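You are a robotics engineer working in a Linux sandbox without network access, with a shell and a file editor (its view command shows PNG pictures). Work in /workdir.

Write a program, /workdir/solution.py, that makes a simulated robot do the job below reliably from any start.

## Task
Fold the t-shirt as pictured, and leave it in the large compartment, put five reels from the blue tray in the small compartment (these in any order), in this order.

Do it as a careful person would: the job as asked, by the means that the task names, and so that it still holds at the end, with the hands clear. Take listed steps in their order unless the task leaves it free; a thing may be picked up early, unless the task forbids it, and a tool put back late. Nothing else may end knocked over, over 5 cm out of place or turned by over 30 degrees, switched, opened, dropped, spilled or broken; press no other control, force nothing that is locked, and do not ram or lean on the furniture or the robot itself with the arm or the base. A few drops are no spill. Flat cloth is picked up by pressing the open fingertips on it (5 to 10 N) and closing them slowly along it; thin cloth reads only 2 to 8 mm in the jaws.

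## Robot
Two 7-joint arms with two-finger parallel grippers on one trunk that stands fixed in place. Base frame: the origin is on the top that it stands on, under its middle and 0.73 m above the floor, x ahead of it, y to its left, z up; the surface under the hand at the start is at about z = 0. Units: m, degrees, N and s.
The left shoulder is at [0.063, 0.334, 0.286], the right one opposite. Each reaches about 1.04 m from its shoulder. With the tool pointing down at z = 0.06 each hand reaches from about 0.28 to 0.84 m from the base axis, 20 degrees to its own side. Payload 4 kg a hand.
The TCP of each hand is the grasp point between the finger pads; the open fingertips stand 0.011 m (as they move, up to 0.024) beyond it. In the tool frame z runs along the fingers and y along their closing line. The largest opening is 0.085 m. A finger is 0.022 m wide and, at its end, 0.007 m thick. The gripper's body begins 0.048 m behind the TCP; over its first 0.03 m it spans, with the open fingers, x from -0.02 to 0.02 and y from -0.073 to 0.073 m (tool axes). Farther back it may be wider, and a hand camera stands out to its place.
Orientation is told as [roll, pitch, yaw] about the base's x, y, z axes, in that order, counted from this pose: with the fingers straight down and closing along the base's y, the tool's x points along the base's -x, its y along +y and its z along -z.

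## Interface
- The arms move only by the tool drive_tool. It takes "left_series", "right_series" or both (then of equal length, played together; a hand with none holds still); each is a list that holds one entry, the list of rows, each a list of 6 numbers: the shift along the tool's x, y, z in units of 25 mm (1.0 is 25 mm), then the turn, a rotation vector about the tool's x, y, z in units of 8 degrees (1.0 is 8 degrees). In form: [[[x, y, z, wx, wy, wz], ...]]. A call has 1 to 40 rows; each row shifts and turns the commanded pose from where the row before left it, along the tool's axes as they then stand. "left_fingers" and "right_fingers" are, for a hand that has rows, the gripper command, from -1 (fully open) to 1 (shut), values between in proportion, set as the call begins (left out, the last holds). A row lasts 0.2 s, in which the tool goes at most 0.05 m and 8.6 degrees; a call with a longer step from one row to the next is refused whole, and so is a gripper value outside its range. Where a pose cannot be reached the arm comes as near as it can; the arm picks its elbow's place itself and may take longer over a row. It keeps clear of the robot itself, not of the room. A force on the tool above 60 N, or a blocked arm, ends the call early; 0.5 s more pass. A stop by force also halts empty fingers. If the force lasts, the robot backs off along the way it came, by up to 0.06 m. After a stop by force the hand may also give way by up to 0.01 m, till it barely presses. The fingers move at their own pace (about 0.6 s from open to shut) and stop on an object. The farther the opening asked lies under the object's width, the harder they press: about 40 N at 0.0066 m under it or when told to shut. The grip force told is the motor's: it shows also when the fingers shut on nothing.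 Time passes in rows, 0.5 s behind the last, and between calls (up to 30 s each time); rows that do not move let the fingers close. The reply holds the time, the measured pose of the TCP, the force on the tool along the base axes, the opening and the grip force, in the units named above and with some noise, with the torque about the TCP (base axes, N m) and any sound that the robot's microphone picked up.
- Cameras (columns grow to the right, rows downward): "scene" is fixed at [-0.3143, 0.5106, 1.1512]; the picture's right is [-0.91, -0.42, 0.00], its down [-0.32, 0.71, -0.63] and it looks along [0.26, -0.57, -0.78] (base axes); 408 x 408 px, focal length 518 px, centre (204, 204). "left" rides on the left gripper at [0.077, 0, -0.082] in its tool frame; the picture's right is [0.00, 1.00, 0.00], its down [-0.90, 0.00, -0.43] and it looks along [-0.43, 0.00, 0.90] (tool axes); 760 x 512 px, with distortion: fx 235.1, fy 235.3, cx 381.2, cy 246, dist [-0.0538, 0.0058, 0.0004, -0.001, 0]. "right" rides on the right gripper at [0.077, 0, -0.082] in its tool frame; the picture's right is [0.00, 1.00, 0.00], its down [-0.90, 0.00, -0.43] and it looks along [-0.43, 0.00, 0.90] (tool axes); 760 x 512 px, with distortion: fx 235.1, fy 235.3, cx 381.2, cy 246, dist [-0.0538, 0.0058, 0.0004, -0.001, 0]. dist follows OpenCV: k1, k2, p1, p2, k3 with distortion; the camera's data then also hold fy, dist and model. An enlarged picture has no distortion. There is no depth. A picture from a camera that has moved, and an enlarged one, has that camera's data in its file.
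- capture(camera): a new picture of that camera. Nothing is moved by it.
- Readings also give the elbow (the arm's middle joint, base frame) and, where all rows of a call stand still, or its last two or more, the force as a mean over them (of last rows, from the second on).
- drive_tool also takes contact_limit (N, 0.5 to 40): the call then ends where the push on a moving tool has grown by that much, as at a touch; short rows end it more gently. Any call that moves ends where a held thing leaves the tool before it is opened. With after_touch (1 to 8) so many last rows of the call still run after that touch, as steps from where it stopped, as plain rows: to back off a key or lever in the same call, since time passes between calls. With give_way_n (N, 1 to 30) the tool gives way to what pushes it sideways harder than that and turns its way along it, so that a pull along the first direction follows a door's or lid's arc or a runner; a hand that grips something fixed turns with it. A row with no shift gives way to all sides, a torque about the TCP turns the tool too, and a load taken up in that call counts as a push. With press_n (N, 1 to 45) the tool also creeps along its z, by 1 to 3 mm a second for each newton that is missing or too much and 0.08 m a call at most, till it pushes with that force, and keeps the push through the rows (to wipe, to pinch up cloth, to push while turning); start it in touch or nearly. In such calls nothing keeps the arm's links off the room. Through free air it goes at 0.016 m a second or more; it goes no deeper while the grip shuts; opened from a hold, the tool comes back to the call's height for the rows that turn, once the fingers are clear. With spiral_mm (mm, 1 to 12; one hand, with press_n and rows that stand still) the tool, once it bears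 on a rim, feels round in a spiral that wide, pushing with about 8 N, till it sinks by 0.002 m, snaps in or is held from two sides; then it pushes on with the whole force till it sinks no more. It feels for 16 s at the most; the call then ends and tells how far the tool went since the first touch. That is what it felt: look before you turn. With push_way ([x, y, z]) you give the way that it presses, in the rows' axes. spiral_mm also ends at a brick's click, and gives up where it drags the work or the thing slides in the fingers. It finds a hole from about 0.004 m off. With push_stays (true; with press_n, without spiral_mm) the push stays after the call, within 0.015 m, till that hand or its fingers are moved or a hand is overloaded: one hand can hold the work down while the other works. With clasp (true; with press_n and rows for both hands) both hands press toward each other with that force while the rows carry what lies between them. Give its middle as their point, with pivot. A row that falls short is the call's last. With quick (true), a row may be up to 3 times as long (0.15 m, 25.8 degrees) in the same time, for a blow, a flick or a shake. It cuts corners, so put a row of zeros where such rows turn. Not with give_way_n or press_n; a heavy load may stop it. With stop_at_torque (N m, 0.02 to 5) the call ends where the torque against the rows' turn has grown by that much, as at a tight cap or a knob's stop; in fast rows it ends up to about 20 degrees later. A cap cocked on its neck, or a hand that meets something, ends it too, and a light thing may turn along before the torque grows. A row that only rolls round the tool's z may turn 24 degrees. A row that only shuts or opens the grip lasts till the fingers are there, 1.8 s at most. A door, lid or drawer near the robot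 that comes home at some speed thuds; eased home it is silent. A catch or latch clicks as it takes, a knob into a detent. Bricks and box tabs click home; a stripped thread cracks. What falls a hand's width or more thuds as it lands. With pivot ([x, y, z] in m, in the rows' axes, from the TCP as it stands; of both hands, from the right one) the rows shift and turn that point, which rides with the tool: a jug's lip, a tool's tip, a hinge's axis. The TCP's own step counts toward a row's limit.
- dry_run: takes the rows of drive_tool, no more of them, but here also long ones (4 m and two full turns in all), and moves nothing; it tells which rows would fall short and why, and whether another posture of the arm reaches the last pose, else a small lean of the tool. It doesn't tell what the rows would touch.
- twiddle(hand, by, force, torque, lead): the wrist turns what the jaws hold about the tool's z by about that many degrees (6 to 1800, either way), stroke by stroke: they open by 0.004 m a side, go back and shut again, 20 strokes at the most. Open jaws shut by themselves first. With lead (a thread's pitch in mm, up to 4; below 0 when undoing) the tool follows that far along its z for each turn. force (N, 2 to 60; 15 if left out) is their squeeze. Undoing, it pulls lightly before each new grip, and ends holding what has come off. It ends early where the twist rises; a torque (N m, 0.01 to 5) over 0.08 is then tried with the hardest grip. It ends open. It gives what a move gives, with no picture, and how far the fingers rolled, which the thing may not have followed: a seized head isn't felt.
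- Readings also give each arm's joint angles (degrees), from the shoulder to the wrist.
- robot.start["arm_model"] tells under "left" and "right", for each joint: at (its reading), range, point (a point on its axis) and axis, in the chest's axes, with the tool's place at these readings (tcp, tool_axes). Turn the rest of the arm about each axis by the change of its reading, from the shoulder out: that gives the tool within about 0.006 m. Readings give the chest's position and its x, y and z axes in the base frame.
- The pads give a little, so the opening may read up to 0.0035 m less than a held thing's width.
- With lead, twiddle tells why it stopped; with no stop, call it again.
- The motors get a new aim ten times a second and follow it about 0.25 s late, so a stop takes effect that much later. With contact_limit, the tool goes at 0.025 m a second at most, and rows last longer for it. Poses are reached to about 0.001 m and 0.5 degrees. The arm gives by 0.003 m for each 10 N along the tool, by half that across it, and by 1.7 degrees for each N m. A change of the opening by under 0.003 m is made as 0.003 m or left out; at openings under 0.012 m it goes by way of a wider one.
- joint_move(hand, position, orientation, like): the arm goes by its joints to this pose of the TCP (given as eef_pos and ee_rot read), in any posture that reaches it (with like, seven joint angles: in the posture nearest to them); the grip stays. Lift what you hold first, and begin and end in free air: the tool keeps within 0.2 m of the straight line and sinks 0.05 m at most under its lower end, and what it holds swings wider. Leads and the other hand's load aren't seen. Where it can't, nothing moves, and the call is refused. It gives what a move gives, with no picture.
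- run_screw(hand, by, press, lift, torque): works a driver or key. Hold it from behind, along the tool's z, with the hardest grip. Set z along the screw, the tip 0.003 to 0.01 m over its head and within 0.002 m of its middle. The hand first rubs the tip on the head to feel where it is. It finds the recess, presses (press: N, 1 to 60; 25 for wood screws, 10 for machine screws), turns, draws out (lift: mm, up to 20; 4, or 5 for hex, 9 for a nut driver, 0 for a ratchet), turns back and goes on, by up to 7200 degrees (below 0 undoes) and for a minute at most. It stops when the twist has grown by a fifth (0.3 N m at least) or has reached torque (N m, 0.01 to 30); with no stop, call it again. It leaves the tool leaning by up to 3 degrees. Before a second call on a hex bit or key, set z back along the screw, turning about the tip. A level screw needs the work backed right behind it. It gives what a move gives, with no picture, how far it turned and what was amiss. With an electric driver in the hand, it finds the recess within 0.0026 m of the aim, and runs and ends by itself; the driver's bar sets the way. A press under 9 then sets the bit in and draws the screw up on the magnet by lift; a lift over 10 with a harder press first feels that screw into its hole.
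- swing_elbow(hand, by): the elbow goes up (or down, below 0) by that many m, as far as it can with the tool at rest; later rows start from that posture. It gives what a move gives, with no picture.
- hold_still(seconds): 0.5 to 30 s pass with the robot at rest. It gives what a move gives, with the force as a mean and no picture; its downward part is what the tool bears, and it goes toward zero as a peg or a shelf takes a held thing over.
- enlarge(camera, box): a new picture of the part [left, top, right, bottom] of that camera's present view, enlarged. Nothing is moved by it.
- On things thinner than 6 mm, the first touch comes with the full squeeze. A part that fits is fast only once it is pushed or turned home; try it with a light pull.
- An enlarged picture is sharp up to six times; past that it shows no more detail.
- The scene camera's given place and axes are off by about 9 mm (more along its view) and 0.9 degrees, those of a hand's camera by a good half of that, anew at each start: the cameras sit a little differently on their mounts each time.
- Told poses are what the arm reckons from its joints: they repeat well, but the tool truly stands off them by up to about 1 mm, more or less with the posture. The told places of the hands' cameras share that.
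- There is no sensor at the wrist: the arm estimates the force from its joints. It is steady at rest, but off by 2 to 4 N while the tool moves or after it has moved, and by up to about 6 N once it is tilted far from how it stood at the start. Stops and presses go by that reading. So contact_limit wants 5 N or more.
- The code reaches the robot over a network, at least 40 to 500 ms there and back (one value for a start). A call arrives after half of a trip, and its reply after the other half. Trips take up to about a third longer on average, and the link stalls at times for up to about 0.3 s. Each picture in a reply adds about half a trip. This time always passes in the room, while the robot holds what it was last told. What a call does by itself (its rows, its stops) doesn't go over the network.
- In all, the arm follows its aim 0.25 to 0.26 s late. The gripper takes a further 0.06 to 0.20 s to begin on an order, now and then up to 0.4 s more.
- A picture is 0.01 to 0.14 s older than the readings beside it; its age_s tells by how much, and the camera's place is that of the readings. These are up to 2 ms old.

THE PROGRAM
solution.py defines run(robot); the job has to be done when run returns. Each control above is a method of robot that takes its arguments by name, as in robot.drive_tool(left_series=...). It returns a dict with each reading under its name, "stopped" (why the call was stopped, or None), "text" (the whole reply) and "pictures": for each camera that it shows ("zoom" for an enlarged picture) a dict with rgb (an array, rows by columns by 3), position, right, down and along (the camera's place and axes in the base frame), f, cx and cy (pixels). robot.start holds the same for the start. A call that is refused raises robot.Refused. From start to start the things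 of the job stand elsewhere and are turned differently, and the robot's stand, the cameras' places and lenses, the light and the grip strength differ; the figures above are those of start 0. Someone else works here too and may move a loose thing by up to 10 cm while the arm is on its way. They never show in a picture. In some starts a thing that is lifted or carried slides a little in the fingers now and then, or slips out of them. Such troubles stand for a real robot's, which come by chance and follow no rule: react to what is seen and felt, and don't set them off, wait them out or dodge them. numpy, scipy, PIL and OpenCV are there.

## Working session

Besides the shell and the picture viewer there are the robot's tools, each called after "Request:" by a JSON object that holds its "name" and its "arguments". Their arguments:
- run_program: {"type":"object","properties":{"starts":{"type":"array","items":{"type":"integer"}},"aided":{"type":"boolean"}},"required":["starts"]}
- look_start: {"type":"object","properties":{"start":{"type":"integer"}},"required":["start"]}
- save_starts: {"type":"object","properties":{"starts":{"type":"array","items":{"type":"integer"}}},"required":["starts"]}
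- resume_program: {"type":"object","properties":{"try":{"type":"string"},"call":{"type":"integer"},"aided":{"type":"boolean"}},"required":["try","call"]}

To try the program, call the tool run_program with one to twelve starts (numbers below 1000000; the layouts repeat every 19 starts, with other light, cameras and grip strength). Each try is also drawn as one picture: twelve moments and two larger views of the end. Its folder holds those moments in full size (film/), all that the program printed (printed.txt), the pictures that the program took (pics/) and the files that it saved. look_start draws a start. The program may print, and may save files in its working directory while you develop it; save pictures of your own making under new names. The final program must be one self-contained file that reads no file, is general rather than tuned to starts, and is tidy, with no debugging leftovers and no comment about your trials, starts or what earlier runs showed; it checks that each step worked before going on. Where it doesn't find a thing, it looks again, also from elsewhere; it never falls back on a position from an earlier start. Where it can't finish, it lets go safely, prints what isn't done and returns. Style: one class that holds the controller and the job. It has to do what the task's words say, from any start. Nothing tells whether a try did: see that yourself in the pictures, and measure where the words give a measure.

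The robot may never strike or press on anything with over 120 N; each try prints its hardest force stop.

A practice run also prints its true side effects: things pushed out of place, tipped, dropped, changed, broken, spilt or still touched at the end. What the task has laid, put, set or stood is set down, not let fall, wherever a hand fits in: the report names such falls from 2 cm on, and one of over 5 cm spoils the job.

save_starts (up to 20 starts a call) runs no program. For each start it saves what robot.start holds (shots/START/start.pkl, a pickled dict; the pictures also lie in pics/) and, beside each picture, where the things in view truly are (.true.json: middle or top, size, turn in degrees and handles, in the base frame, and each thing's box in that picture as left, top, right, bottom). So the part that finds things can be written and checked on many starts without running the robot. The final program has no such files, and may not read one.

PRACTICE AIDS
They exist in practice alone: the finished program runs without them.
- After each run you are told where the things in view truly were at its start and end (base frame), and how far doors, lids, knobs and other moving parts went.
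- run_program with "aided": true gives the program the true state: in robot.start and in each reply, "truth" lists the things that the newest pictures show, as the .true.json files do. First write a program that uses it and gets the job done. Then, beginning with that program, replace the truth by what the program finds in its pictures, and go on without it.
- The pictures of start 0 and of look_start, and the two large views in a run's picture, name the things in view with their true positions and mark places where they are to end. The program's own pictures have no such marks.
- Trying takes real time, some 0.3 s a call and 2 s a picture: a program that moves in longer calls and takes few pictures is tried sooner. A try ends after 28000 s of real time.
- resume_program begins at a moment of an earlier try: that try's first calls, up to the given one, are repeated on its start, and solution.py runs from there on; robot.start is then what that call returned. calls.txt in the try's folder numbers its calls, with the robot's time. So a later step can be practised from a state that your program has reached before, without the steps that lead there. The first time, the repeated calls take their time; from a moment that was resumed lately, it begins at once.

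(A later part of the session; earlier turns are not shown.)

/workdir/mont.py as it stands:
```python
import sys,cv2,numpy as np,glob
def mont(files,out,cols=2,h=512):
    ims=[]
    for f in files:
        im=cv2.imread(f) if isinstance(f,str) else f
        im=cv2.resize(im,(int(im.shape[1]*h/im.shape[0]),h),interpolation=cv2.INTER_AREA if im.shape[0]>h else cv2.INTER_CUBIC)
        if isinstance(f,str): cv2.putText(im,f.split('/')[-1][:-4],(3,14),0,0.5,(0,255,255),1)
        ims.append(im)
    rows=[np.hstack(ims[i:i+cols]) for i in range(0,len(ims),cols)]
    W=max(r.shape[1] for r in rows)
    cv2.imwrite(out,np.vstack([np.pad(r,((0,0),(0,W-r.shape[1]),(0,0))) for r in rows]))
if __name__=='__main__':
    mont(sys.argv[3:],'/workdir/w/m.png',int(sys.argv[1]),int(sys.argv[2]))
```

```bash
cd /workdir && cat dev.py exp17.py exp15.py show.sh; cat summ.py after.py first.py; ls; ls runs 2>/dev/null | tail -30
```

```text
import sys,os,time,glob,pickle,json
import numpy as np, cv2
def build(root='/workdir/src'):
    return ''.join(open(f).read() for f in sorted(glob.glob(root+'/*.py')))
exec(compile(build(),'built','exec'),globals())
def save(p,im): cv2.imwrite(p,np.ascontiguousarray(im[...,::-1] if im.ndim==3 else im))
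def load(p):
    c=json.load(open(p.replace('.png','.json')))
    for k in('position','right','down','along'): c[k]=np.array(c[k])
    c['rgb']=cv2.imread(p)[...,::-1].copy(); return c
def ortho(c,x0=-0.1,x1=0.7,y0=-0.8,y1=0.45,res=0.002,z=0):
    X,Y=np.meshgrid(np.arange(x1,x0,-res),np.arange(y1,y0,-res),indexing='ij')
    uv=project(c,np.stack([X,Y,np.full_like(X,z)],-1)).astype(np.float32)
    return cv2.remap(c['rgb'],uv[...,0],uv[...,1],cv2.INTER_CUBIC)
def grid(im,x1=0.7,y1=0.45,res=0.002,step=0.1):
    im=im.copy()
    for k in np.arange(-2,2,step):
        r=int(round((x1-k)/res)); c=int(round((y1-k)/res))
        if 0<=r<im.shape[0]: im[r,::6]=(0,0,255); cv2.putText(im,f'{k:.2f}',(2,r-2),0,0.35,(0,0,255),1)
        if 0<=c<im.shape[1]: im[::6,c]=(0,0,255); cv2.putText(im,f'{k:.2f}',(c+2,10),0,0.35,(0,0,255),1)
    return im
def runno():
    import re; return int(re.search(r'runs/(\d+)',os.getcwd()).group(1))
def stno():
    import re; return int(re.search(r'start(\d+)',os.getcwd()).group(1))
def truth0(name,st=None):
    st=stno() if st is None else st
    for c in('scene','left','right'):
        for t in json.load(open(f'/workdir/shots/{st%19}/pics/000_{c}.true.json'))['things']:
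            if name in t['name']: return t
    if name=='kit tray':
        t,d=(truth0('large comp',st),LARGE) if truth0('large comp',st) else (truth0('small comp',st),SMALL)
        t=dict(t or dict(top=[0.22,-0.57],yaw=-90)); t['centre']=list(np.array(t['top'][:2])-d*heading(t['yaw']+90)); return t

import traceback, functools
def short(a):
    if isinstance(a,np.ndarray):
        if a.ndim==1 and len(a)<=12: return '['+','.join(f'{v:.3f}' for v in a)+']'
        return f'<{a.shape}>'
    if isinstance(a,(float,np.floating)): return f'{a:.3f}'
    if isinstance(a,(list,tuple)): return '('+','.join(map(short,a[:6]))+')'
    if isinstance(a,dict): return '{'+','.join(f'{k}:{short(v)}' for k,v in list(a.items())[:2])+'}'
    if isinstance(a,SimpleNamespace):
        if hasattr(a,'name'): return a.name
        if hasattr(a,'widths'): return f'pose{short(a.pose)} w{mm(a.widths)} near{mm(a.near)} far{mm(a.far)}'
        return 'shirt'
    if callable(a): return 'f'
    return str(a)[:80]
def mm(a): return str((np.array(a)*1000).round().astype(int).tolist()).replace(', ',',')
D=None
def px(sh,p): return tuple(((sh.view.corner-np.asarray(p)[:2])[::-1]*1000).round().astype(int).tolist())
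def resave(sh):
    if hasattr(sh,'file'): cv2.imwrite(sh.file,sh.im[:600,170:970,::-1],[cv2.IMWRITE_JPEG_QUALITY,88])
_shirt_in,_match,_settle,_tip_near,_refine,_search,_reels_in=shirt_in,match,settle,tip_near,refine,search,reels_in
def shirt_in(cam,*a):
    sh=_shirt_in(cam,*a)
    if D is not None:
        if sh is None: D.log('   no shirt')
        else:
            sh.im=sh.view.rgb.copy()
            for p in sh.border[::2]: sh.im[px(sh,p)[1]%sh.im.shape[0],px(sh,p)[0]%sh.im.shape[1]]=(0,255,0)
            sh.file=f's{D.n:03d}.jpg'; resave(sh)
            D.log(f'   shirt {sh.file} mid{mm(sh.middle)} area {sh.mask.sum()/1e6:.3f} print {(sh.pale&sh.mask).sum()/1e6/PRINT_AREA:.2f}')
    return sh
def overlay(sh,corners,pose,col):
    if hasattr(sh,'im'):
        P=placed(pose,corners)
        for a,b in zip(P,P[1:]): cv2.line(sh.im,px(sh,a),px(sh,b),col,1)
        resave(sh)
def match(sh,corners):
    global D
    d,D=D,None
    try: r=_match(sh,corners)
    finally: D=d
    if D is not None:
        D.log(f'   match {len(corners)} {short(r[0])} {r[1]:.2f}')
        if r[1]>0.6: overlay(sh,corners,r[0],(0,0,255) if len(corners)==4 else (255,255,0))
    return r
def settle(sh,corners,pose):
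    r=_settle(sh,corners,pose)
    if D is not None: D.log(f'   settle {len(corners)} {short(r[0])} {r[1]:.2f}'); overlay(sh,corners,r[0],(0,255,255))
    return r
def tip_near(sh,guess,*a):
    r=_tip_near(sh,guess,*a)
    if D is not None:
        D.log(f'   tip guess{mm(guess)} -> {mm(r)}')
        if hasattr(sh,'im'): cv2.circle(sh.im,px(sh,r),4,(255,0,0),1); resave(sh)
    return r
def refine(thing,cams,pose):
    r=_refine(thing,cams,pose)
    if D is not None: D.log(f'   refine {thing.name} {short(pose)} -> {short(r)}', D.true(thing.name))
    return r
def search(thing,cams):
    r=_search(thing,cams)
    if D is not None: D.log(f'   search {thing.name} {short(r)}')
    return r
def reels_in(cam,area):
    r=_reels_in(cam,area)
    if D is not None: D.log(f'   reels {mm(r)}', 'true '+mm([t['centre'][:2] for t in D.truth or [] if t['name']=='reel']) if D.truth else '')
    return r
KEEP=('models','chest','shut','mounts','wood','place','home','reels')
def states(run):
    out={}
    with open(f'/workdir/runs/{run}/states.pkl','rb') as f:
        while True:
            try: n,z=pickle.load(f)
            except EOFError: return out
            out[n]=z
class Dev(Packer):
    def __init__(s,robot,resume=None):
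        global D
        D=s; s.logf=open('log.txt','w',buffering=1); s.n=0; s.t0=time.time(); s.truth=robot.start.get('truth'); s.depth=0; s.sf=open('states.pkl','wb'); s.last=''
        if resume:
            z=states(resume[0])[resume[1]]; robot.start['arm_model']=z['models']; robot.start.setdefault('chest position',z['chest'])
        super().__init__(robot)
        if resume: s.__dict__.update(z); s.n=resume[1]
    def log(s,*a): print(*a,file=s.logf)
    def true(s,name):
        for t in s.truth or []:
            if name in t['name']:
                a=(t['yaw']+180)%180-90; c=np.array(t['centre'][:2])
                if name=='leaflet': c=c-0.0965*heading(a)
                return f'true {short(np.r_[c,a])}'
        return ''
    def dump(s): pickle.dump((s.n,{k:v for k,v in s.__dict__.items() if k not in('robot','state','logf','sf','truth','n','depth','last','t0')}),s.sf); s.sf.flush()
    def call(s,name,**k):
        s.dump()
        r=super().call(name,**k); s.n+=1
        hs=[h for h in HANDS if h+'_series' in k or k.get('hand')==h]
        for h in hs:
            s.log(f"#{s.n} {r['time']:.0f}s/{time.time()-s.t0:.0f} {h[0]}{'J' if name=='joint_move' else ''} {mm(r[h+'_eef_pos'])} {[int(round(a)) for a in r[h+'_ee_rot']]} F{[int(round(f)) for f in r[h+'_wrist_force']]} g{r[h+'_finger_gap']*1000:.1f} q{[int(a) for a in r[h+'_joint angles']]}".replace(', ',','), ('STOP '+r['stopped'][:70]) if r['stopped'] else '')
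        if not hs: s.log(f"#{s.n} {r['time']:.0f}s {name} {k.get('camera','')}")
        ex=[l for l in r['text'].split('\n') if not l.startswith(('left','right','time','chest','stopped')) and 'so far' not in l and 'pics/' not in l and l.strip() and l!='taken' and 'of its own' not in l]
        if ex: s.log('   !!',str(ex)[:200])
        if r.get('truth'):
            s.truth=r['truth']
            for t in s.truth:
                if 'shirt' in t['name']:
                    l=f"   S top {mm(t['top_z'])} own {mm(t['own_corners'])} neck {mm(t['neck'])} open {t['lies_open']}"
                    if l!=s.last: s.log(l)
                    s.last=l
        return r
    def go(s,f):
        try: f()
        except Exception: s.log(traceback.format_exc()); print(traceback.format_exc()[-600:])
        s.dump()
def traced(name):
    f=getattr(Packer,name)
    def g(s,*a,**k):
        s.log(f"{'>'*(s.depth+1)} {name} @{s.n} {s.state['time']:.0f}s "+' '.join(map(short,a))); s.depth+=1
        try:
            r=f(s,*a,**k)
            if r is not None: s.log(f"{'<'*s.depth} {name} {short(r)}")
            return r
        except Failed as e:
            s.log(f"{'<'*s.depth} {name} FAILED @{s.n} {e}"); raise
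        finally: s.depth-=1
    setattr(Dev,name,g)
import inspect as _i
QUIET='pose gap tips holds base forward awkwardness way_round call drive move finger_command jaws strain easy fingers_at travel rest_pose lift_off rest take_stand raw_picture corrected picture spot confirm overview tray_grip check_hold carry facing by_hem straight_up tip_grip arc in_small slot_pose reel_grip attempt work see_shirt approach __init__ release'.split()
for _n,_f in list(Packer.__dict__.items()):
    if _i.isfunction(_f) and _n not in QUIET and not _n.startswith('_'): traced(_n)
def pic_of(run,n):
    """the corrected picture that call n of a run took"""
    calls=[l.split() for l in open(f'/workdir/runs/{run}/calls.txt')]
    P=sorted(f for f in glob.glob(f'/workdir/runs/{run}/pics/*.png') if not os.path.basename(f).startswith('000_'))
    shots=[int(c[0]) for c in calls if c[-1] in('capture','enlarge')]
    f=P[len(P)-1-shots[::-1].index(n)] if len(P)<len(shots) else P[shots.index(n)]
    hand=[l.split()[3] for l in open(f'/workdir/runs/{run}/log.txt') if l.startswith(f'#{n} ')][0]
    S=states(run); z=S[max(S)]; cam=Packer.prepared(load(f)); cam['file']=f
    return dict(remounted(cam,z['mounts'][hand]),wood=z['wood'][hand],tint=chroma(cam['rgb'],0.7)-z['wood'][hand])
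def sub(p,a,b):
    p='/workdir/src/'+[f for f in sorted(os.listdir('/workdir/src')) if f.startswith(p)][0]
    s=open(p).read(); assert s.count(a)==1,(p,s.count(a),a); open(p,'w').write(s.replace(a,b))
import sys; sys.path.insert(0,'/workdir')
import dev
from dev import *
dev.PATIENCE=520
V=[((0.33,0.44),(0.55,0.22),(0.42,0.36),(0.42,0.465)),
   ((0.26,0.44),(0.45,0.24),(0.57,0.12),(0.45,0.3),(0.42,0.465)),
   ((0.26,0.44),(0.47,0.22),(0.58,0.3))]
class Exp(Dev):
    k=0
    def lay_by_hem(s,shirt,pose):
        v=(stno()+s.k)%3; s.rock=V[v]
        if print_share(shirt,pose,0.2,0.35)<=0.7: s.k+=1; s.log(f'   VARIANT {v}')
        Dev.lay_by_hem(s,shirt,pose)
    def flatness(s,shirt,pose):
        f=Packer.flatness(shirt,pose); s.log(f'   FLATNESS {f}')
        return 0 if s.k<3 else 2*(f>0)
    def clear_middle(s): raise SystemError('stop')
def run(robot):
    s=Exp(robot); s.go(s.work)
import sys; sys.path.insert(0,'/workdir')
import dev
from dev import *
dev.PATIENCE=480
def run(robot):
    s=Dev(robot); s.go(s.work)
#!/bin/bash
# compact log of a run: show.sh RUNDIR-pattern [all]
for R in $(ls -d /workdir/runs/$1); do echo "=== $R"; if [ -n "$2" ]; then sed 's/ q\[[^]]*\]//' $R/log.txt | cut -c1-200; else grep -vE '^#[0-9]+ [0-9/s]+ [^S]*$' $R/log.txt | sed 's/ q\[[^]]*\]//' | cut -c1-200; fi; tail -5 $R/printed.txt; done
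import sys,glob,re
# one line per start: the chain of steps
for R in sorted(glob.glob('/workdir/runs/'+sys.argv[1])):
    out=[]; L=open(R+'/log.txt').read().split('\n')
    for l in L:
        m=re.match(r'>+ (\w+) @(\d+) (\d+)s',l)
        if m and m[1] in 'shake_out take_sleeves lay_by_hem swap_hem fold_sides fold_hem turn_into_tray inspect pack_reels return_tray return_leaflet look_for shift'.split(): out.append(f"{m[1].replace('_','')[:7]}@{m[2]}")
        if m and m[1]=='draw_out': out.append('d')
        m=re.match(r'<+ (\w+) FAILED @(\d+) (.*)',l)
        if m and not (out and out[-1].startswith('!') and f'@{m[2]}' in out[-1]): out.append(f"!{m[1]}@{m[2]}({' '.join(m[3].split()[1:4])})")
    print(R.split('/')[-1][4:],re.findall(r'#\d+ (\d+s/\d+)','\n'.join(L))[-1],' '.join(out))
import sys,glob,re,cv2
from mont import mont
# snapshots of the spread loop that follow a given step
pat,step,cols,h=sys.argv[1],sys.argv[2],int(sys.argv[3]),int(sys.argv[4])
ims=[]
for R in sorted(glob.glob('/workdir/runs/'+pat)):
    L=open(R+'/log.txt').read().split('\n'); on=False
    for i,l in enumerate(L):
        if re.match(r'>>>> (%s) '%step,l): on=True
        elif re.match(r'>>>> (shake_out|take_sleeves|lay_by_hem|recover)',l) or 'FAILED' in l: on=False
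        if on and l.startswith('   shirt s') and L[i+1].startswith('   match 4'):
            f=l.split()[1]; im=cv2.imread(R+'/'+f)[:560,70:730]; nxt=[m.split()[1] for m in L[i:] if m.startswith('>')][:1]
            t=f"{R[-2:]} {f[:4]} {' '.join(L[i+1].split()[2:])} {L[i+2].split()[-1] if 'settle' in L[i+2] else ''} {nxt[0][:8] if nxt else ''}"
            cv2.putText(im,t,(3,545),0,0.68,(255,0,0),2); ims.append(im); on=False
print(len(ims)); a=int(sys.argv[5]) if len(sys.argv)>5 else 0
mont(ims[a:a+24],'/workdir/w/m.png',cols,h)
import sys,glob,re,cv2,numpy as np
from mont import mont
pat,cols,h=sys.argv[1],int(sys.argv[2]),int(sys.argv[3]); want=sys.argv[4]
ims=[]
for R in sorted(glob.glob('/workdir/runs/'+pat)):
    L=open(R+'/log.txt').read().split('\n'); row=[]; n=0; var=None
    for i,l in enumerate(L):
        if l.startswith('   shirt s'):
            if var is None: var='1' if int(re.search(r'mid\[(\d+),(-?\d+)',l)[2])<-160 else '2'; mid=l.split()[2]
            row.append([l.split()[1],[]])
        if re.match(r'>+ pinch ',l) and row: row[-1][1]+=[(h_[0],float(x),float(y)) for h_,x,y in re.findall(r'(left|right):\(\[([-\d.]+),([-\d.]+)',l)]
        if re.match(r'>+ (lay_by_hem|fold_sides) ',l): break
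    if var is None or var not in want: continue
    for f,ps in row[:cols]:
        im=cv2.imread(R+'/'+f)
        for h_,x,y in ps: cv2.circle(im,(int((0.42-y)*1000)-170,int((0.65-x)*1000)),9,(0,255,0) if h_=='l' else (0,0,255),3)
        im=im[:600,:760]; cv2.putText(im,f"{R[-10:]} {f[:4]}",(3,585),0,1.1,(255,0,0),2); ims.append(im)
    ims+=[np.zeros((600,760,3),np.uint8)]*(cols-len(row[:cols]))
mont(ims,'/workdir/w/m.png',cols,h)
__pycache__
after.py
dev.py
exp1.py
exp10.py
exp11.py
exp12.py
exp13.py
exp14.py
exp15.py
exp16.py
exp17.py
exp2.py
exp3.py
exp4.py
exp5.py
exp6.py
exp7.py
exp8.py
exp9.py
fake.py
first.py
folds.py
kin.py
lays.py
lib.py
mont.py
old
pics
runs
shots
show.sh
solution.py
src
start0
summ.py
t2.py
t_a.py
t_cal.py
t_ctl.py
t_fake1.py
t_fake2.py
t_fake3.py
t_find.py
t_hem.py
t_jm.py
t_print.py
t_rect.py
t_shirt.py
t_st.py
w
020_start16
020_start3
020_start8
021_start0
022_start0
023_start19
023_start20
023_start21
023_start22
023_start23
023_start24
023_start25
023_start26
023_start27
023_start28
023_start29
023_start30
024_start0
025_start31
025_start32
025_start33
025_start34
025_start35
025_start36
025_start37
025_start38
025_start39
025_start40
025_start41
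025_start42
```

```bash
cd /workdir && cat src/65_rigid.py src/80_reels.py
```

```text
    # ------------------------------------------------------------ sliding the leaflet and the kit tray

    def approach(self, thing, hand, standing, gap, height):
        """Take the hand to where standing(pose) says, and make sure that the thing is still there."""
        for _ in range(4):
            before = self.place[thing.name]
            self.travel({hand: standing(before)}, {hand: gap}, height)
            if not self.confirm(thing, hand):
                self.look_for(thing, before[1])
            elif np.linalg.norm(self.place[thing.name][:2] - before[:2]) < 0.03:
                return self.place[thing.name]
        raise Failed(f"the {thing.name} is not where it was seen")

    @staticmethod
    def leaflet_grip(pose):
        """The grip on the leaflet's left edge, turned so little that the wrist keeps off the wall and the arm."""
        edge = placed(pose, on_panel(PANEL_HALF - 0.005, 0.095))
        frame = (0, 0, np.clip(pose[2], -2.0, 4.0))
        slope, right = placed(frame, on_panel(0, 1)), placed(frame, (0, -1, 0))
        rot = tool(right - 0.36 * slope, np.cross(right, slope))
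        return edge, flip_if(rot, rot[2, 0] < 0)

    def slide_leaflet(self, hand, goal):
        """Slide the leaflet to a pose by its left edge. Returns where it stood."""
        def standing(pose):
            position, rot = self.leaflet_grip(pose)
            return position - 0.12 * rot[:, 2] + [-0.04, 0.0, 0.02], rot
        goal = np.r_[goal[:2], np.clip(goal[2], -2.0, 4.0)]
        origin = None
        for _ in range(4):
            pose = self.approach(LEAFLET, hand, standing, 0.05, 0.3)
            origin = pose if origin is None else origin
            if np.linalg.norm(pose[:2] - goal[:2]) < 0.015 and abs(pose[2] - goal[2]) < 15:
                break
            position, rot = self.leaflet_grip(pose)
            self.move({hand: [(position - 0.05 * rot[:, 2], rot)]})
            self.drive({hand: [position]}, 0.05)
            self.jaws({hand: 0})
            if self.holds(hand):
                near, far = sorted((pose, goal), key=lambda p: -p[1])
                square = np.array([far[0], near[1] - 0.03, 0.0])
                way = [square, goal] if near[1] - far[1] > 0.05 else [goal]
                self.drive({hand: [self.leaflet_grip(p) for p in way]}, 0.12, 15)
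                position, rot = self.pose(hand)
                angle = bearing(np.cross(UP, rot[:, 1]) * np.sign(np.cross(UP, rot[:, 1])[1])) - 90
                self.place["leaflet"] = np.r_[(position - self.leaflet_grip(np.r_[0, 0, angle])[0])[:2], angle]
            self.jaws({hand: 0.05})
            self.move({hand: [position - 0.06 * rot[:, 2], standing(self.place["leaflet"])]})
            if self.confirm(LEAFLET, hand) and np.linalg.norm(self.place["leaflet"][:2] - goal[:2]) < 0.015:
                break
        else:
            raise Failed("the leaflet did not follow the hand")
        position, rot = self.pose(hand)
        self.drive({hand: [self.easy(hand, position + 0.09 * UP, rot[:, 1], rot[:, 0], 0.7 * rot[:2, 2])]}, 0.2, 60)
        self.rest(hand)
        return origin

    def park_leaflet(self):
        """Slide the leaflet along the wall to the right, out of the way."""
        self.rest()
        self.home["leaflet"] = self.place["leaflet"]
        if self.place["leaflet"][1] > HAND_OVER[1]:
            self.home["leaflet"] = self.slide_leaflet("left", HAND_OVER)
        self.slide_leaflet("right", PARKED)

    def return_leaflet(self):
        self.rest()
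        home = self.home["leaflet"]
        if self.place["leaflet"][1] < HAND_OVER[1] - 0.02:
            self.slide_leaflet("right", HAND_OVER if home[1] > HAND_OVER[1] else home)
        if home[1] > HAND_OVER[1]:
            self.slide_leaflet("left", home)

    def tray_grip(self, pose):
        """The right hand's grip on the kit tray's right wall."""
        ahead = heading(pose[2])
        return self.fingers_at("right", placed(pose, (LARGE, 0.002 - TRAY[1])), 0.01, ahead, level=True)

    def slide_tray(self, goal):
        """Slide the kit tray to a pose, passing in front of the right arm's foot."""
        def standing(pose):
            return raised(self.tray_grip(pose), 0.16)
        for attempt in range(4):
            pose = self.approach(KIT_TRAY, "right", standing, 0.06, 0.2)
            self.home.setdefault("kit tray", pose)
            if np.linalg.norm(pose[:2] - goal[:2]) < 0.008 and abs(pose[2] - goal[2]) < 3:
                return
            grip = self.tray_grip(pose)
            self.move({"right": [raised(grip, 0.025)]}, gaps={"right": 0.018})
            if self.feel_to("right", grip) < 0.005:
                self.jaws({"right": 0})
            if self.holds("right"):
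                way = [goal]
                if (pose[1] < -0.5) != (goal[1] < -0.5):
                    way.insert(0, np.array([0.305, -0.53, 0.0]))
                if not self.drive({"right": [self.tray_grip(p) for p in way]}, 0.1, 15):
                    self.place["kit tray"] = goal
            self.jaws({"right": 0.018})
            self.move({"right": [raised(self.pose("right"), 0.05)]})
        raise Failed("the kit tray did not follow the hand")

    # ------------------------------------------------------------ the reels

    def in_small(self, xy):
        x, y = own(self.place["kit tray"], xy)
        return abs(x - SMALL) < 0.03 and abs(y) < 0.105

    def find_reel(self):
        """Look for a reel that is not in the small compartment yet, from one place after another."""
        for x, y, z, lean in ((0.23, 0.1, 0.22, -0.3), (0.42, 0.12, 0.25, 0.0), (0.42, MIDDLE, 0.25, 0.0),
                              (0.25, MIDDLE, 0.25, -0.3)):
            self.travel({"left": self.easy("left", [x, y, z], (0, 1), (-1, 0), (lean, 0))}, {"left": OPEN}, 0.15)
            loose = [reel for reel in reels_in(self.picture("left"), (0.0, 0.63, -0.45, 0.39)) if not self.in_small(reel)]
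            if loose:
                return loose
        return []

    def slot_pose(self, grip, reel, slot):
        """The pose that holds a reel, gripped like this, at a place along the small compartment."""
        tray = self.place["kit tray"]
        spin = turn(UP, tray[2] - 90 - bearing(np.cross(grip[1][:, 1], -UP)))
        return at(placed(tray, (SMALL, slot)), 0) + spin @ (grip[0] - at(reel, 0)), spin @ grip[1]

    def reel_grip(self, reel, slots):
        """The easiest grip for a reel, and the one of these slots that suits it."""
        options = []
        for angle in range(0, 360, 10):
            rot = self.easy("left", at(reel, 0.035), heading(angle + 90), heading(angle), level=True)[1]
            lean = abs(rot[2, 0])
            position = at(reel, 0.02) - (TIPS - 0.002 - (0.011 - 0.008 * lean) / -rot[2, 2]) * rot[:, 2]
            wrist = position - WRIST * rot[:, 2]
            if abs((angle - bearing(wrist[:2] - self.base("left")) + 180) % 360 - 180) > 155:
                continue
            parts = position + np.array([[0.077, 0, -0.082], [0, 0.06, -0.06], [0, -0.06, -0.06]]) @ rot.T
            room = min(np.linalg.norm(parts[:, :2] - post, axis=1).min() for post in ((0, 0), self.base("left")))
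            for slot in slots:
                there = self.slot_pose((position, rot), reel, slot)
                strain = self.strain("left", position, rot[:, 2]) + self.strain("left", there[0], there[1][:, 2])
                cost = (2 * lean + 0.7 * max(-rot[2, 0], 0) + 50 * strain + 30 * max(0.1 - room, 0)
                        + 50 * max(-wall_room(position, rot), 0) + 0.002 * abs((angle + 270) % 360 - 180) - 0.2 * slot)
                options.append((cost, (position, rot), slot))
        return min(options, key=lambda option: option[0])[1:]

    def pick_reel(self, reel, slots):
        """Take up the reel that was seen here. Returns its place, the grip and its slot, or None."""
        for _ in range(3):
            grip, slot = self.reel_grip(reel, slots)
            self.travel({"left": raised(grip, 0.085)}, {"left": 0.056}, 0.13)
            area = (reel[0] - 0.14, reel[0] + 0.14, reel[1] - 0.14, reel[1] + 0.14)
            seen = [r for r in reels_in(self.picture("left"), area) if not self.in_small(r)]
            if not seen:
                return None
            before, reel = reel, min(seen, key=lambda r: np.linalg.norm(r - reel))
            if np.linalg.norm(reel - before) < 0.012:
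                break
        else:
            return None
        grip = (grip[0] + at(reel - before, 0), grip[1])
        self.move({"left": [raised(grip, 0.03)]}, 0.15)
        if self.feel_to("left", grip) < 0.004:
            self.jaws({"left": 0})
        if self.holds("left") and abs(self.gap("left") - REEL) < 0.005:
            return reel, (self.pose("left")[0], grip[1]), slot
        self.jaws({"left": 0.056})
        self.move({"left": [raised(grip, 0.085)]})
        return None

    def place_reel(self, reel, grip, slot):
        """Carry the reel low over the bench, and set it down in its slot."""
        self.move({"left": [raised(grip, CARRY)]}, 0.15)
        for _ in range(3):
            there = self.slot_pose(grip, reel, slot)
            halfway = at((0.26, 0.03), grip[0][2] + CARRY)
            turned = self.way_round("left", self.pose("left"), (halfway, there[1]))
            self.move({"left": [turned, raised(there, CARRY)]}, 0.2, 40)
            if self.confirm(KIT_TRAY, "left") or self.spot(KIT_TRAY, [self.picture("left")]):
                break
            self.move({"left": [raised(there, 0.2)]})
            if not self.spot(KIT_TRAY, [self.picture("left")]):
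                self.travel({"right": self.easy("right", [0.3, -0.42, 0.33], (0, 1), (1, 0), (0.3, 0.2))}, height=0.33)
                self.spot(KIT_TRAY, [self.picture("right")])
                self.rest("right")
        else:
            raise Failed("the kit tray was not found")
        there = self.slot_pose(grip, reel, slot)
        self.move({"left": [raised(there, CARRY), raised(there, 0.03)]}, 0.1)
        if self.feel_to("left", raised(there, 0.0005)) > 0.014:
            raise Failed("the reel does not go down into the compartment")
        self.jaws({"left": REEL + 0.011})
        self.move({"left": [raised(there, 0.07)]}, 0.12)

    def stowed_reels(self):
        """Look into the small compartment. Returns how far along it each reel stands."""
        tray = self.place["kit tray"]
        x, y = placed(tray, (SMALL, 0.0))
        self.travel({"left": self.easy("left", [x + 0.05, y, 0.2], (0, 1), (-1, 0), (-0.2, 0))}, {"left": OPEN}, 0.15)
        cam = self.picture("left")
        pose = refine(KIT_TRAY, [cam], tray)
        if pose is None:
            self.look_for(KIT_TRAY, tray[1])
        else:
            self.place["kit tray"] = pose
        return [own(self.place["kit tray"], reel)[1] for reel in reels_in(cam, (x - 0.15, x + 0.15, y - 0.25, y + 0.25))
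                if self.in_small(reel)]

    def pack_reels(self):
        """Move the reels into the small compartment. Returns how many stand there."""
        self.rest()
        stowed, loose = [], []
        for _ in range(16):
            slots = [y for y in np.linspace(-0.085, 0.085, 5) if all(abs(y - other) > REEL + 0.002 for other in stowed)]
            loose = loose or self.find_reel()
            if not slots or not loose:
                break
            loose.sort(key=lambda reel: np.linalg.norm(reel - self.base("left")))
            try:
                picked = self.pick_reel(loose.pop(0), slots)
                if picked:
                    self.place_reel(*picked)
                    stowed.append(picked[2])
                else:
                    loose = []
            except Failed as trouble:
                print(f"Trying again: {trouble}")
                self.let_go()
                loose = []
            if not loose:
                stowed = self.stowed_reels()
                if len(stowed) == 5:
                    break
        return len(stowed)
```

```bash
cd /workdir && python summ.py '023*'; python summ.py '025*'; python first.py '025*' 6 260 1
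```

```text
start19 605s/4227 shakeou@43 d d takesle@71 laybyhe@81 foldsid@93 !fold_sides@129(sides did not) !put_down_cloth@130(left hand fell) !put_down_cloth@131(left hand fell) !put_down_cloth@132(left hand fell) shakeou@137 d d takesle@165 laybyhe@175 laybyhe@187 laybyhe@199 shakeou@211 d d !spread@235(shirt would not) returnl@237
start20 66s/102 !slide_leaflet@20(left hand fell) returnl@22 !slide_leaflet@25(left hand fell)
start21 536s/3441 shakeou@43 d d takesle@71 laybyhe@81 laybyhe@92 !pinch@93(left hand fell) laybyhe@98 !pinch@99(left hand fell) shakeou@103 d takesle@121 !take_sleeves@121(corner of the) !put_down_cloth@122(left hand fell) !put_down_cloth@123(left hand fell) !put_down_cloth@124(left hand fell) takesle@129 !take_sleeves@129(corner of the) !put_down_cloth@130(left hand fell) !put_down_cloth@131(left hand fell) !put_down_cloth@132(left hand fell) shakeou@137 d takesle@155 laybyhe@165 laybyhe@176 swaphem@179 !spread@196(shirt would not) returnl@198
start22 608s/4265 shakeou@43 d d shakeou@71 d takesle@88 shakeou@98 d d shakeou@125 d laybyhe@142 swaphem@147 laybyhe@166 laybyhe@178 !pinch@179(left hand fell) shakeou@185 d d !spread@209(shirt would not) returnl@211 lookfor@235 lookfor@241 lookfor@247 lookfor@253 !slide_leaflet@257(leaflet is not)
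start23 610s/3443 shakeou@43 d d takesle@70 shakeou@80 d takesle@98 laybyhe@108 laybyhe@120 !pinch@121(right hand fell) laybyhe@126 !pinch@127(right hand fell) shakeou@131 d takesle@149 laybyhe@159 laybyhe@171 !pinch@172(right hand fell) laybyhe@176 !pinch@177(right hand fell) shakeou@181 d takesle@199 !spread@206(shirt would not) returnl@208 lookfor@220 lookfor@226 lookfor@236 lookfor@242 lookfor@248 lookfor@254 !slide_leaflet@258(leaflet is not)
start24 609s/3017 shakeou@44 d d takesle@72 laybyhe@82 laybyhe@93 !pinch@94(left hand fell) laybyhe@99 !pinch@100(left hand fell) shakeou@105 !pinch@107(right hand fell) laybyhe@112 !pinch@113(left hand fell) laybyhe@117 !pinch@118(left hand fell) laybyhe@122 !pinch@123(left hand fell) shakeou@127 d takesle@145 laybyhe@156 laybyhe@167 !pinch@168(left hand fell) laybyhe@173 !pinch@174(left hand fell) shakeou@179 !pinch@181(right hand fell) laybyhe@186 !pinch@187(right hand fell) laybyhe@191 !pinch@192(right hand fell) laybyhe@196 !pinch@197(right hand fell) !spread@198(shirt would not) returnl@200 lookfor@224 lookfor@233 lookfor@242 lookfor@251 !slide_leaflet@258(leaflet is not)
start25 362s/2469 shakeou@43 d d takesle@72 laybyhe@82 foldsid@94 foldhem@131 !fold_hem@140(right hand fell) !put_down_cloth@141(left hand fell) !put_down_cloth@142(left hand fell) !put_down_cloth@143(left hand fell) !spread@146(left hand fell) returnl@148
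start26 632s/3475 shakeou@44 d d takesle@72 laybyhe@82 laybyhe@94 !pinch@95(left hand fell) laybyhe@100 !pinch@101(left hand fell) shakeou@106 d takesle@123 laybyhe@134 laybyhe@146 swaphem@149 laybyhe@169 shakeou@182 d takesle@200 !spread@207(shirt would not) returnl@209 lookfor@221 lookfor@231 lookfor@246 lookfor@255 lookfor@262 lookfor@268 !slide_leaflet@272(leaflet is not)
start27 104s/214 !slide_leaflet@55(leaflet did not) returnl@57
start28 578s/3552 shakeou@44 d d takesle@72 laybyhe@82 swaphem@87 laybyhe@107 !pinch@108(in row 8) laybyhe@114 !pinch@115(left hand fell) shakeou@121 d takesle@139 laybyhe@149 foldsid@160 !fold_sides@178(first side did) !put_down_cloth@179(left hand fell) !put_down_cloth@180(left hand fell) !put_down_cloth@181(left hand fell) shakeou@186 d d !spread@210(shirt would not) returnl@212
start29 585s/4210 shakeou@43 d d shakeou@71 d d shakeou@98 d takesle@116 !take_sleeves@116(corner of the) !put_down_cloth@117(left hand fell) !put_down_cloth@118(left hand fell) !put_down_cloth@119(left hand fell) takesle@124 !take_sleeves@124(corner of the) !put_down_cloth@125(left hand fell) !put_down_cloth@126(left hand fell) !put_down_cloth@127(left hand fell) shakeou@132 d d shakeou@159 d takesle@177 laybyhe@187 laybyhe@199 swaphem@202 !spread@219(shirt would not) returnl@221
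start30 502s/3248 shakeou@43 d d takesle@71 laybyhe@81 swaphem@86 foldsid@106 foldhem@143 !fold_hem@152(right hand fell) !put_down_cloth@153(left hand fell) !put_down_cloth@154(left hand fell) !put_down_cloth@155(left hand fell) shakeou@161 d !shake_out@174(left hand fell) !spread@178(left hand fell) returnl@180
start31 616s/3844 shakeou@45 d d shakeou@73 d d takesle@101 laybyhe@111 laybyhe@124 laybyhe@138 laybyhe@151 laybyhe@164 shakeou@177 d takesle@195 !spread@202(shirt would not) returnl@205 lookfor@228
start32 616s/4417 shakeou@45 d d !draw_out@60(in row 8) d shakeou@70 d laybyhe@88 laybyhe@101 laybyhe@111 laybyhe@125 shakeou@138 d !draw_out@142(arm fell short) d shakeou@151 d d d d d shakeou@213 d !spread@226(shirt would not) returnl@229
start33 442s/3317 shakeou@44 d d d d takesle@94 laybyhe@104 laybyhe@117 laybyhe@130 foldsid@144 foldhem@180 !fold_hem@187(strip has moved) !put_down_cloth@188(arm fell short) !put_down_cloth@189(arm fell short) !put_down_cloth@190(arm fell short)
start34 393s/2633 shakeou@45 d d takesle@74 laybyhe@84 laybyhe@97 laybyhe@107 laybyhe@121 laybyhe@134 foldsid@148 !fold_sides@166(first side did)
start35 476s/3356 shakeou@44 d d takesle@72 laybyhe@82 laybyhe@95 laybyhe@108 foldsid@122 foldhem@158 turnint@173 inspect@207
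start36 403s/2801 shakeou@45 d d takesle@73 laybyhe@83 laybyhe@96 laybyhe@109 foldsid@122 foldhem@158 !pinch@163(left hand has)
start37 629s/4160 shakeou@44 d d takesle@73 laybyhe@83 laybyhe@96 laybyhe@109 laybyhe@122 laybyhe@136 shakeou@149 d d takesle@177 !take_sleeves@177(corner of the) shakeou@181 d d !spread@205(shirt would not) returnl@208 lookfor@232 lookfor@239 lookfor@245 lookfor@251 !slide_leaflet@255(leaflet is not)
start38 326s/2182 shakeou@44 d d takesle@73 laybyhe@83 laybyhe@96 laybyhe@109 laybyhe@123 foldsid@136 !pinch@140(left hand has)
start39 590s/4021 shakeou@45 d d shakeou@73 d d shakeou@101 d d shakeou@129 d d shakeou@157 d takesle@175 !take_sleeves@175(corner of the) shakeou@179 d d shakeou@207 d !spread@220(shirt would not) returnl@223 lookfor@236 lookfor@242 lookfor@248 lookfor@254 !slide_leaflet@258(leaflet is not)
start40 488s/3325 shakeou@45 d d takesle@73 laybyhe@83 laybyhe@96 laybyhe@109 laybyhe@123 laybyhe@136 shakeou@149 d takesle@167 laybyhe@177 foldsid@190 !fold_sides@208(first side did)
start41 577s/4054 shakeou@45 d d takesle@73 !take_sleeves@73(corner of the) shakeou@77 d shakeou@95 d shakeou@112 d shakeou@130 d shakeou@147 d takesle@164 shakeou@175 d d laybyhe@203 !spread@213(shirt would not) returnl@216
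start42 638s/4182 shakeou@45 d d takesle@73 shakeou@84 d takesle@101 laybyhe@112 laybyhe@125 laybyhe@135 !lay_by_hem@140(in row 4) d shakeou@150 d d takesle@178 shakeou@188 d shakeou@206 d !spread@220(shirt would not) returnl@223 lookfor@236 lookfor@242 lookfor@248 lookfor@254 !slide_leaflet@258(leaflet is not)
```

View /workdir/w/m.png

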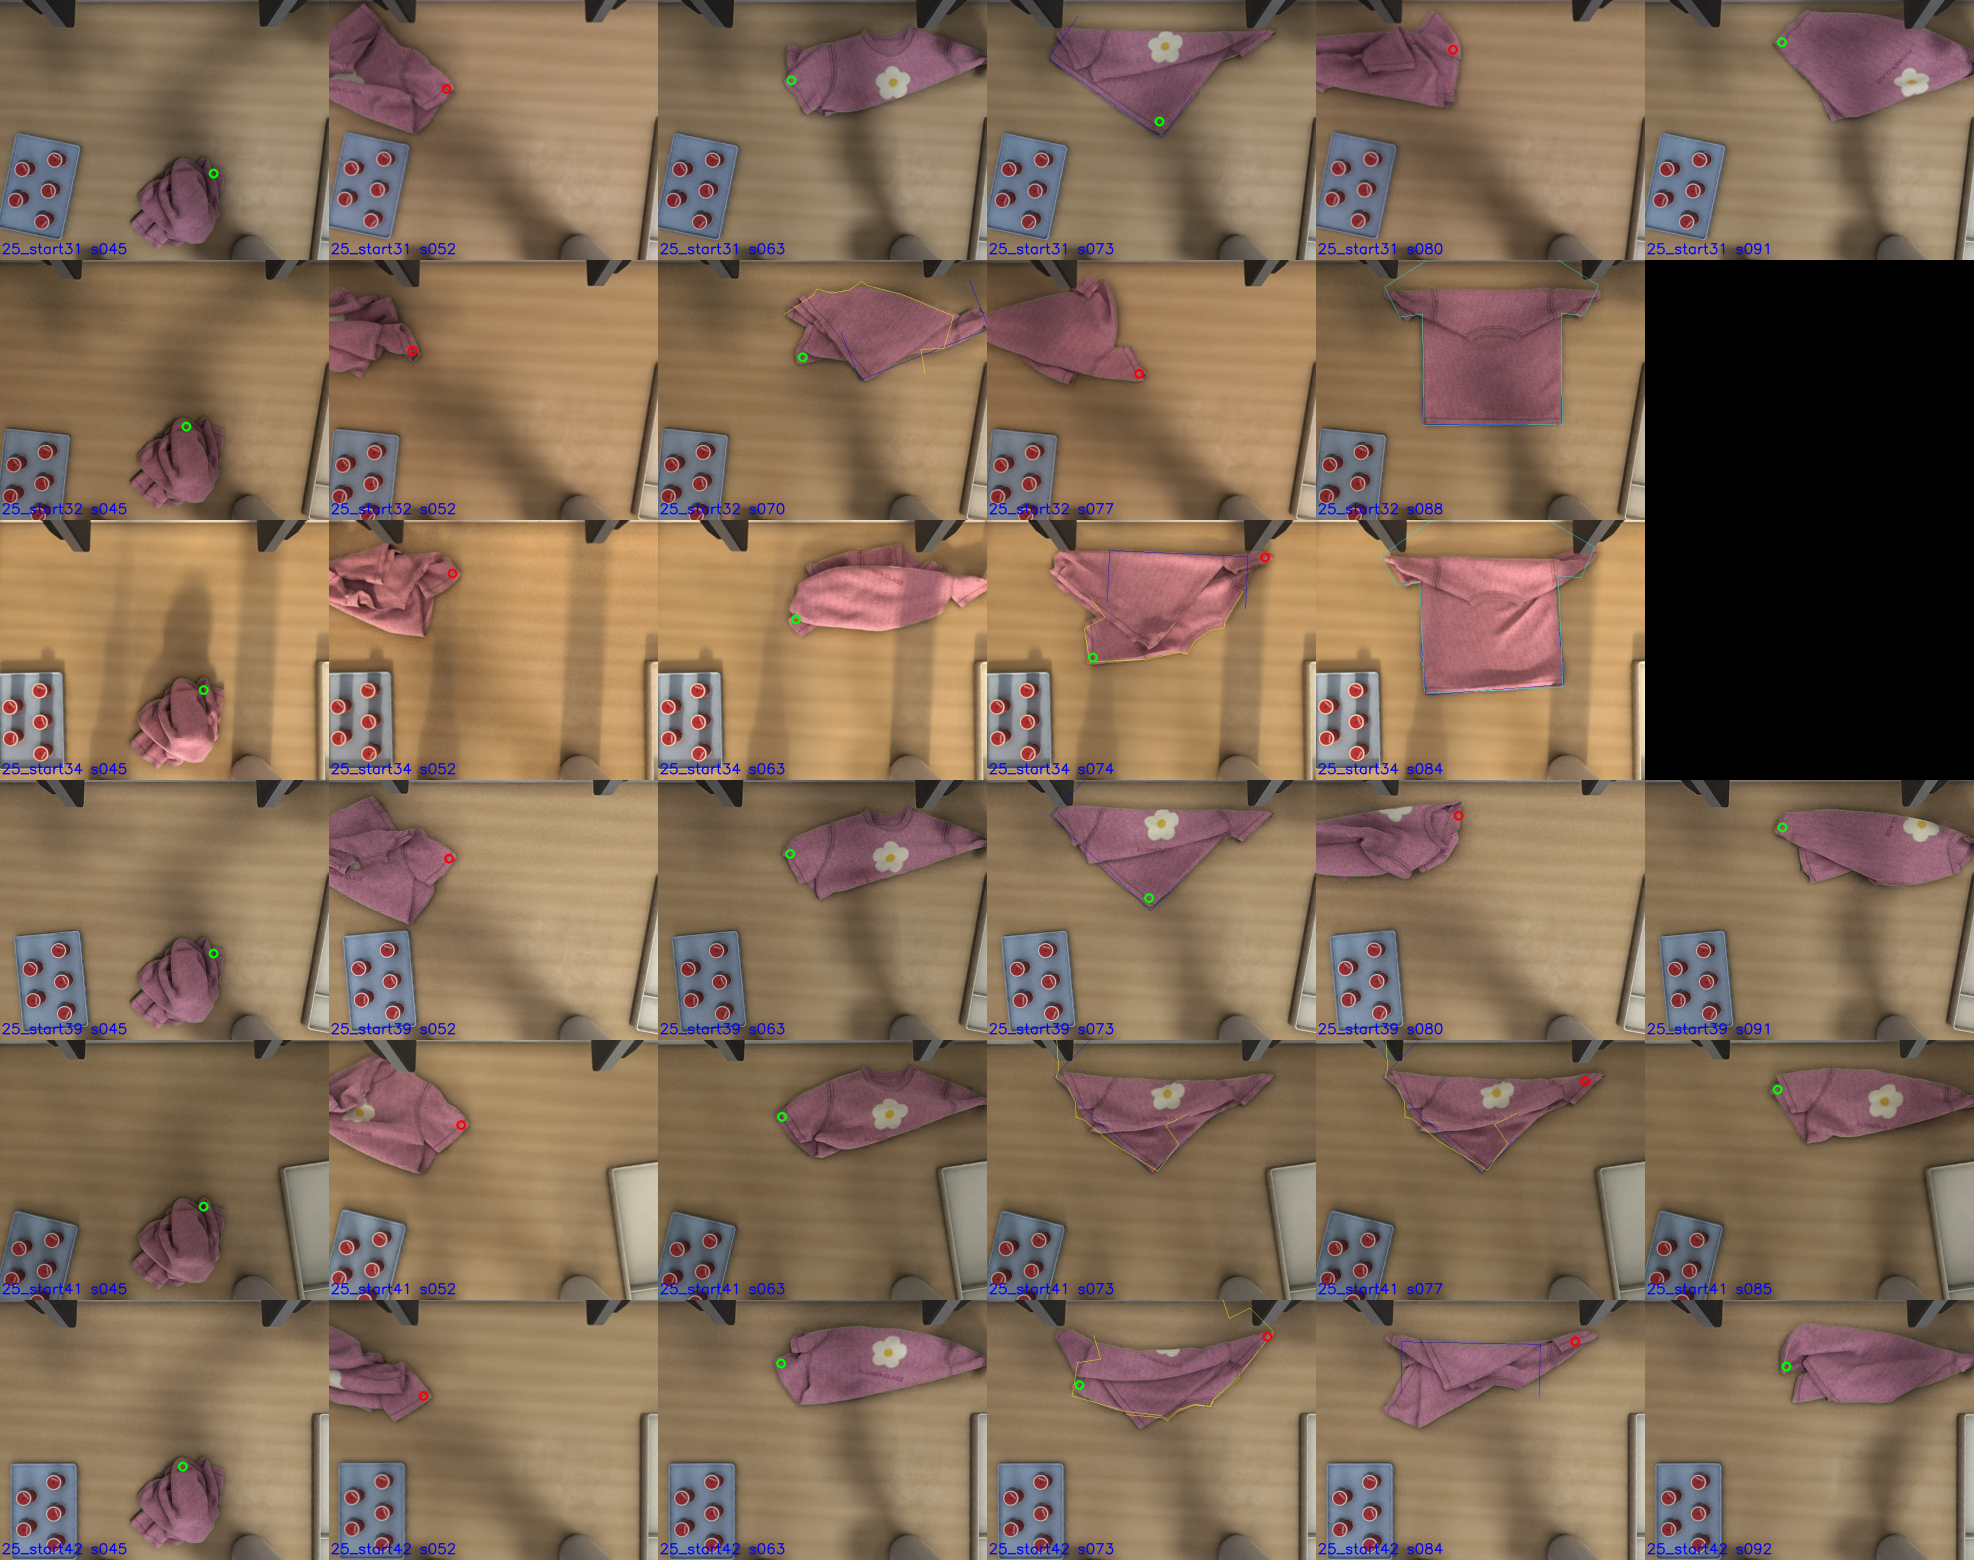

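```bash
cd /workdir && python first.py '025*' 6 260 2
```

```text
(no output)
```

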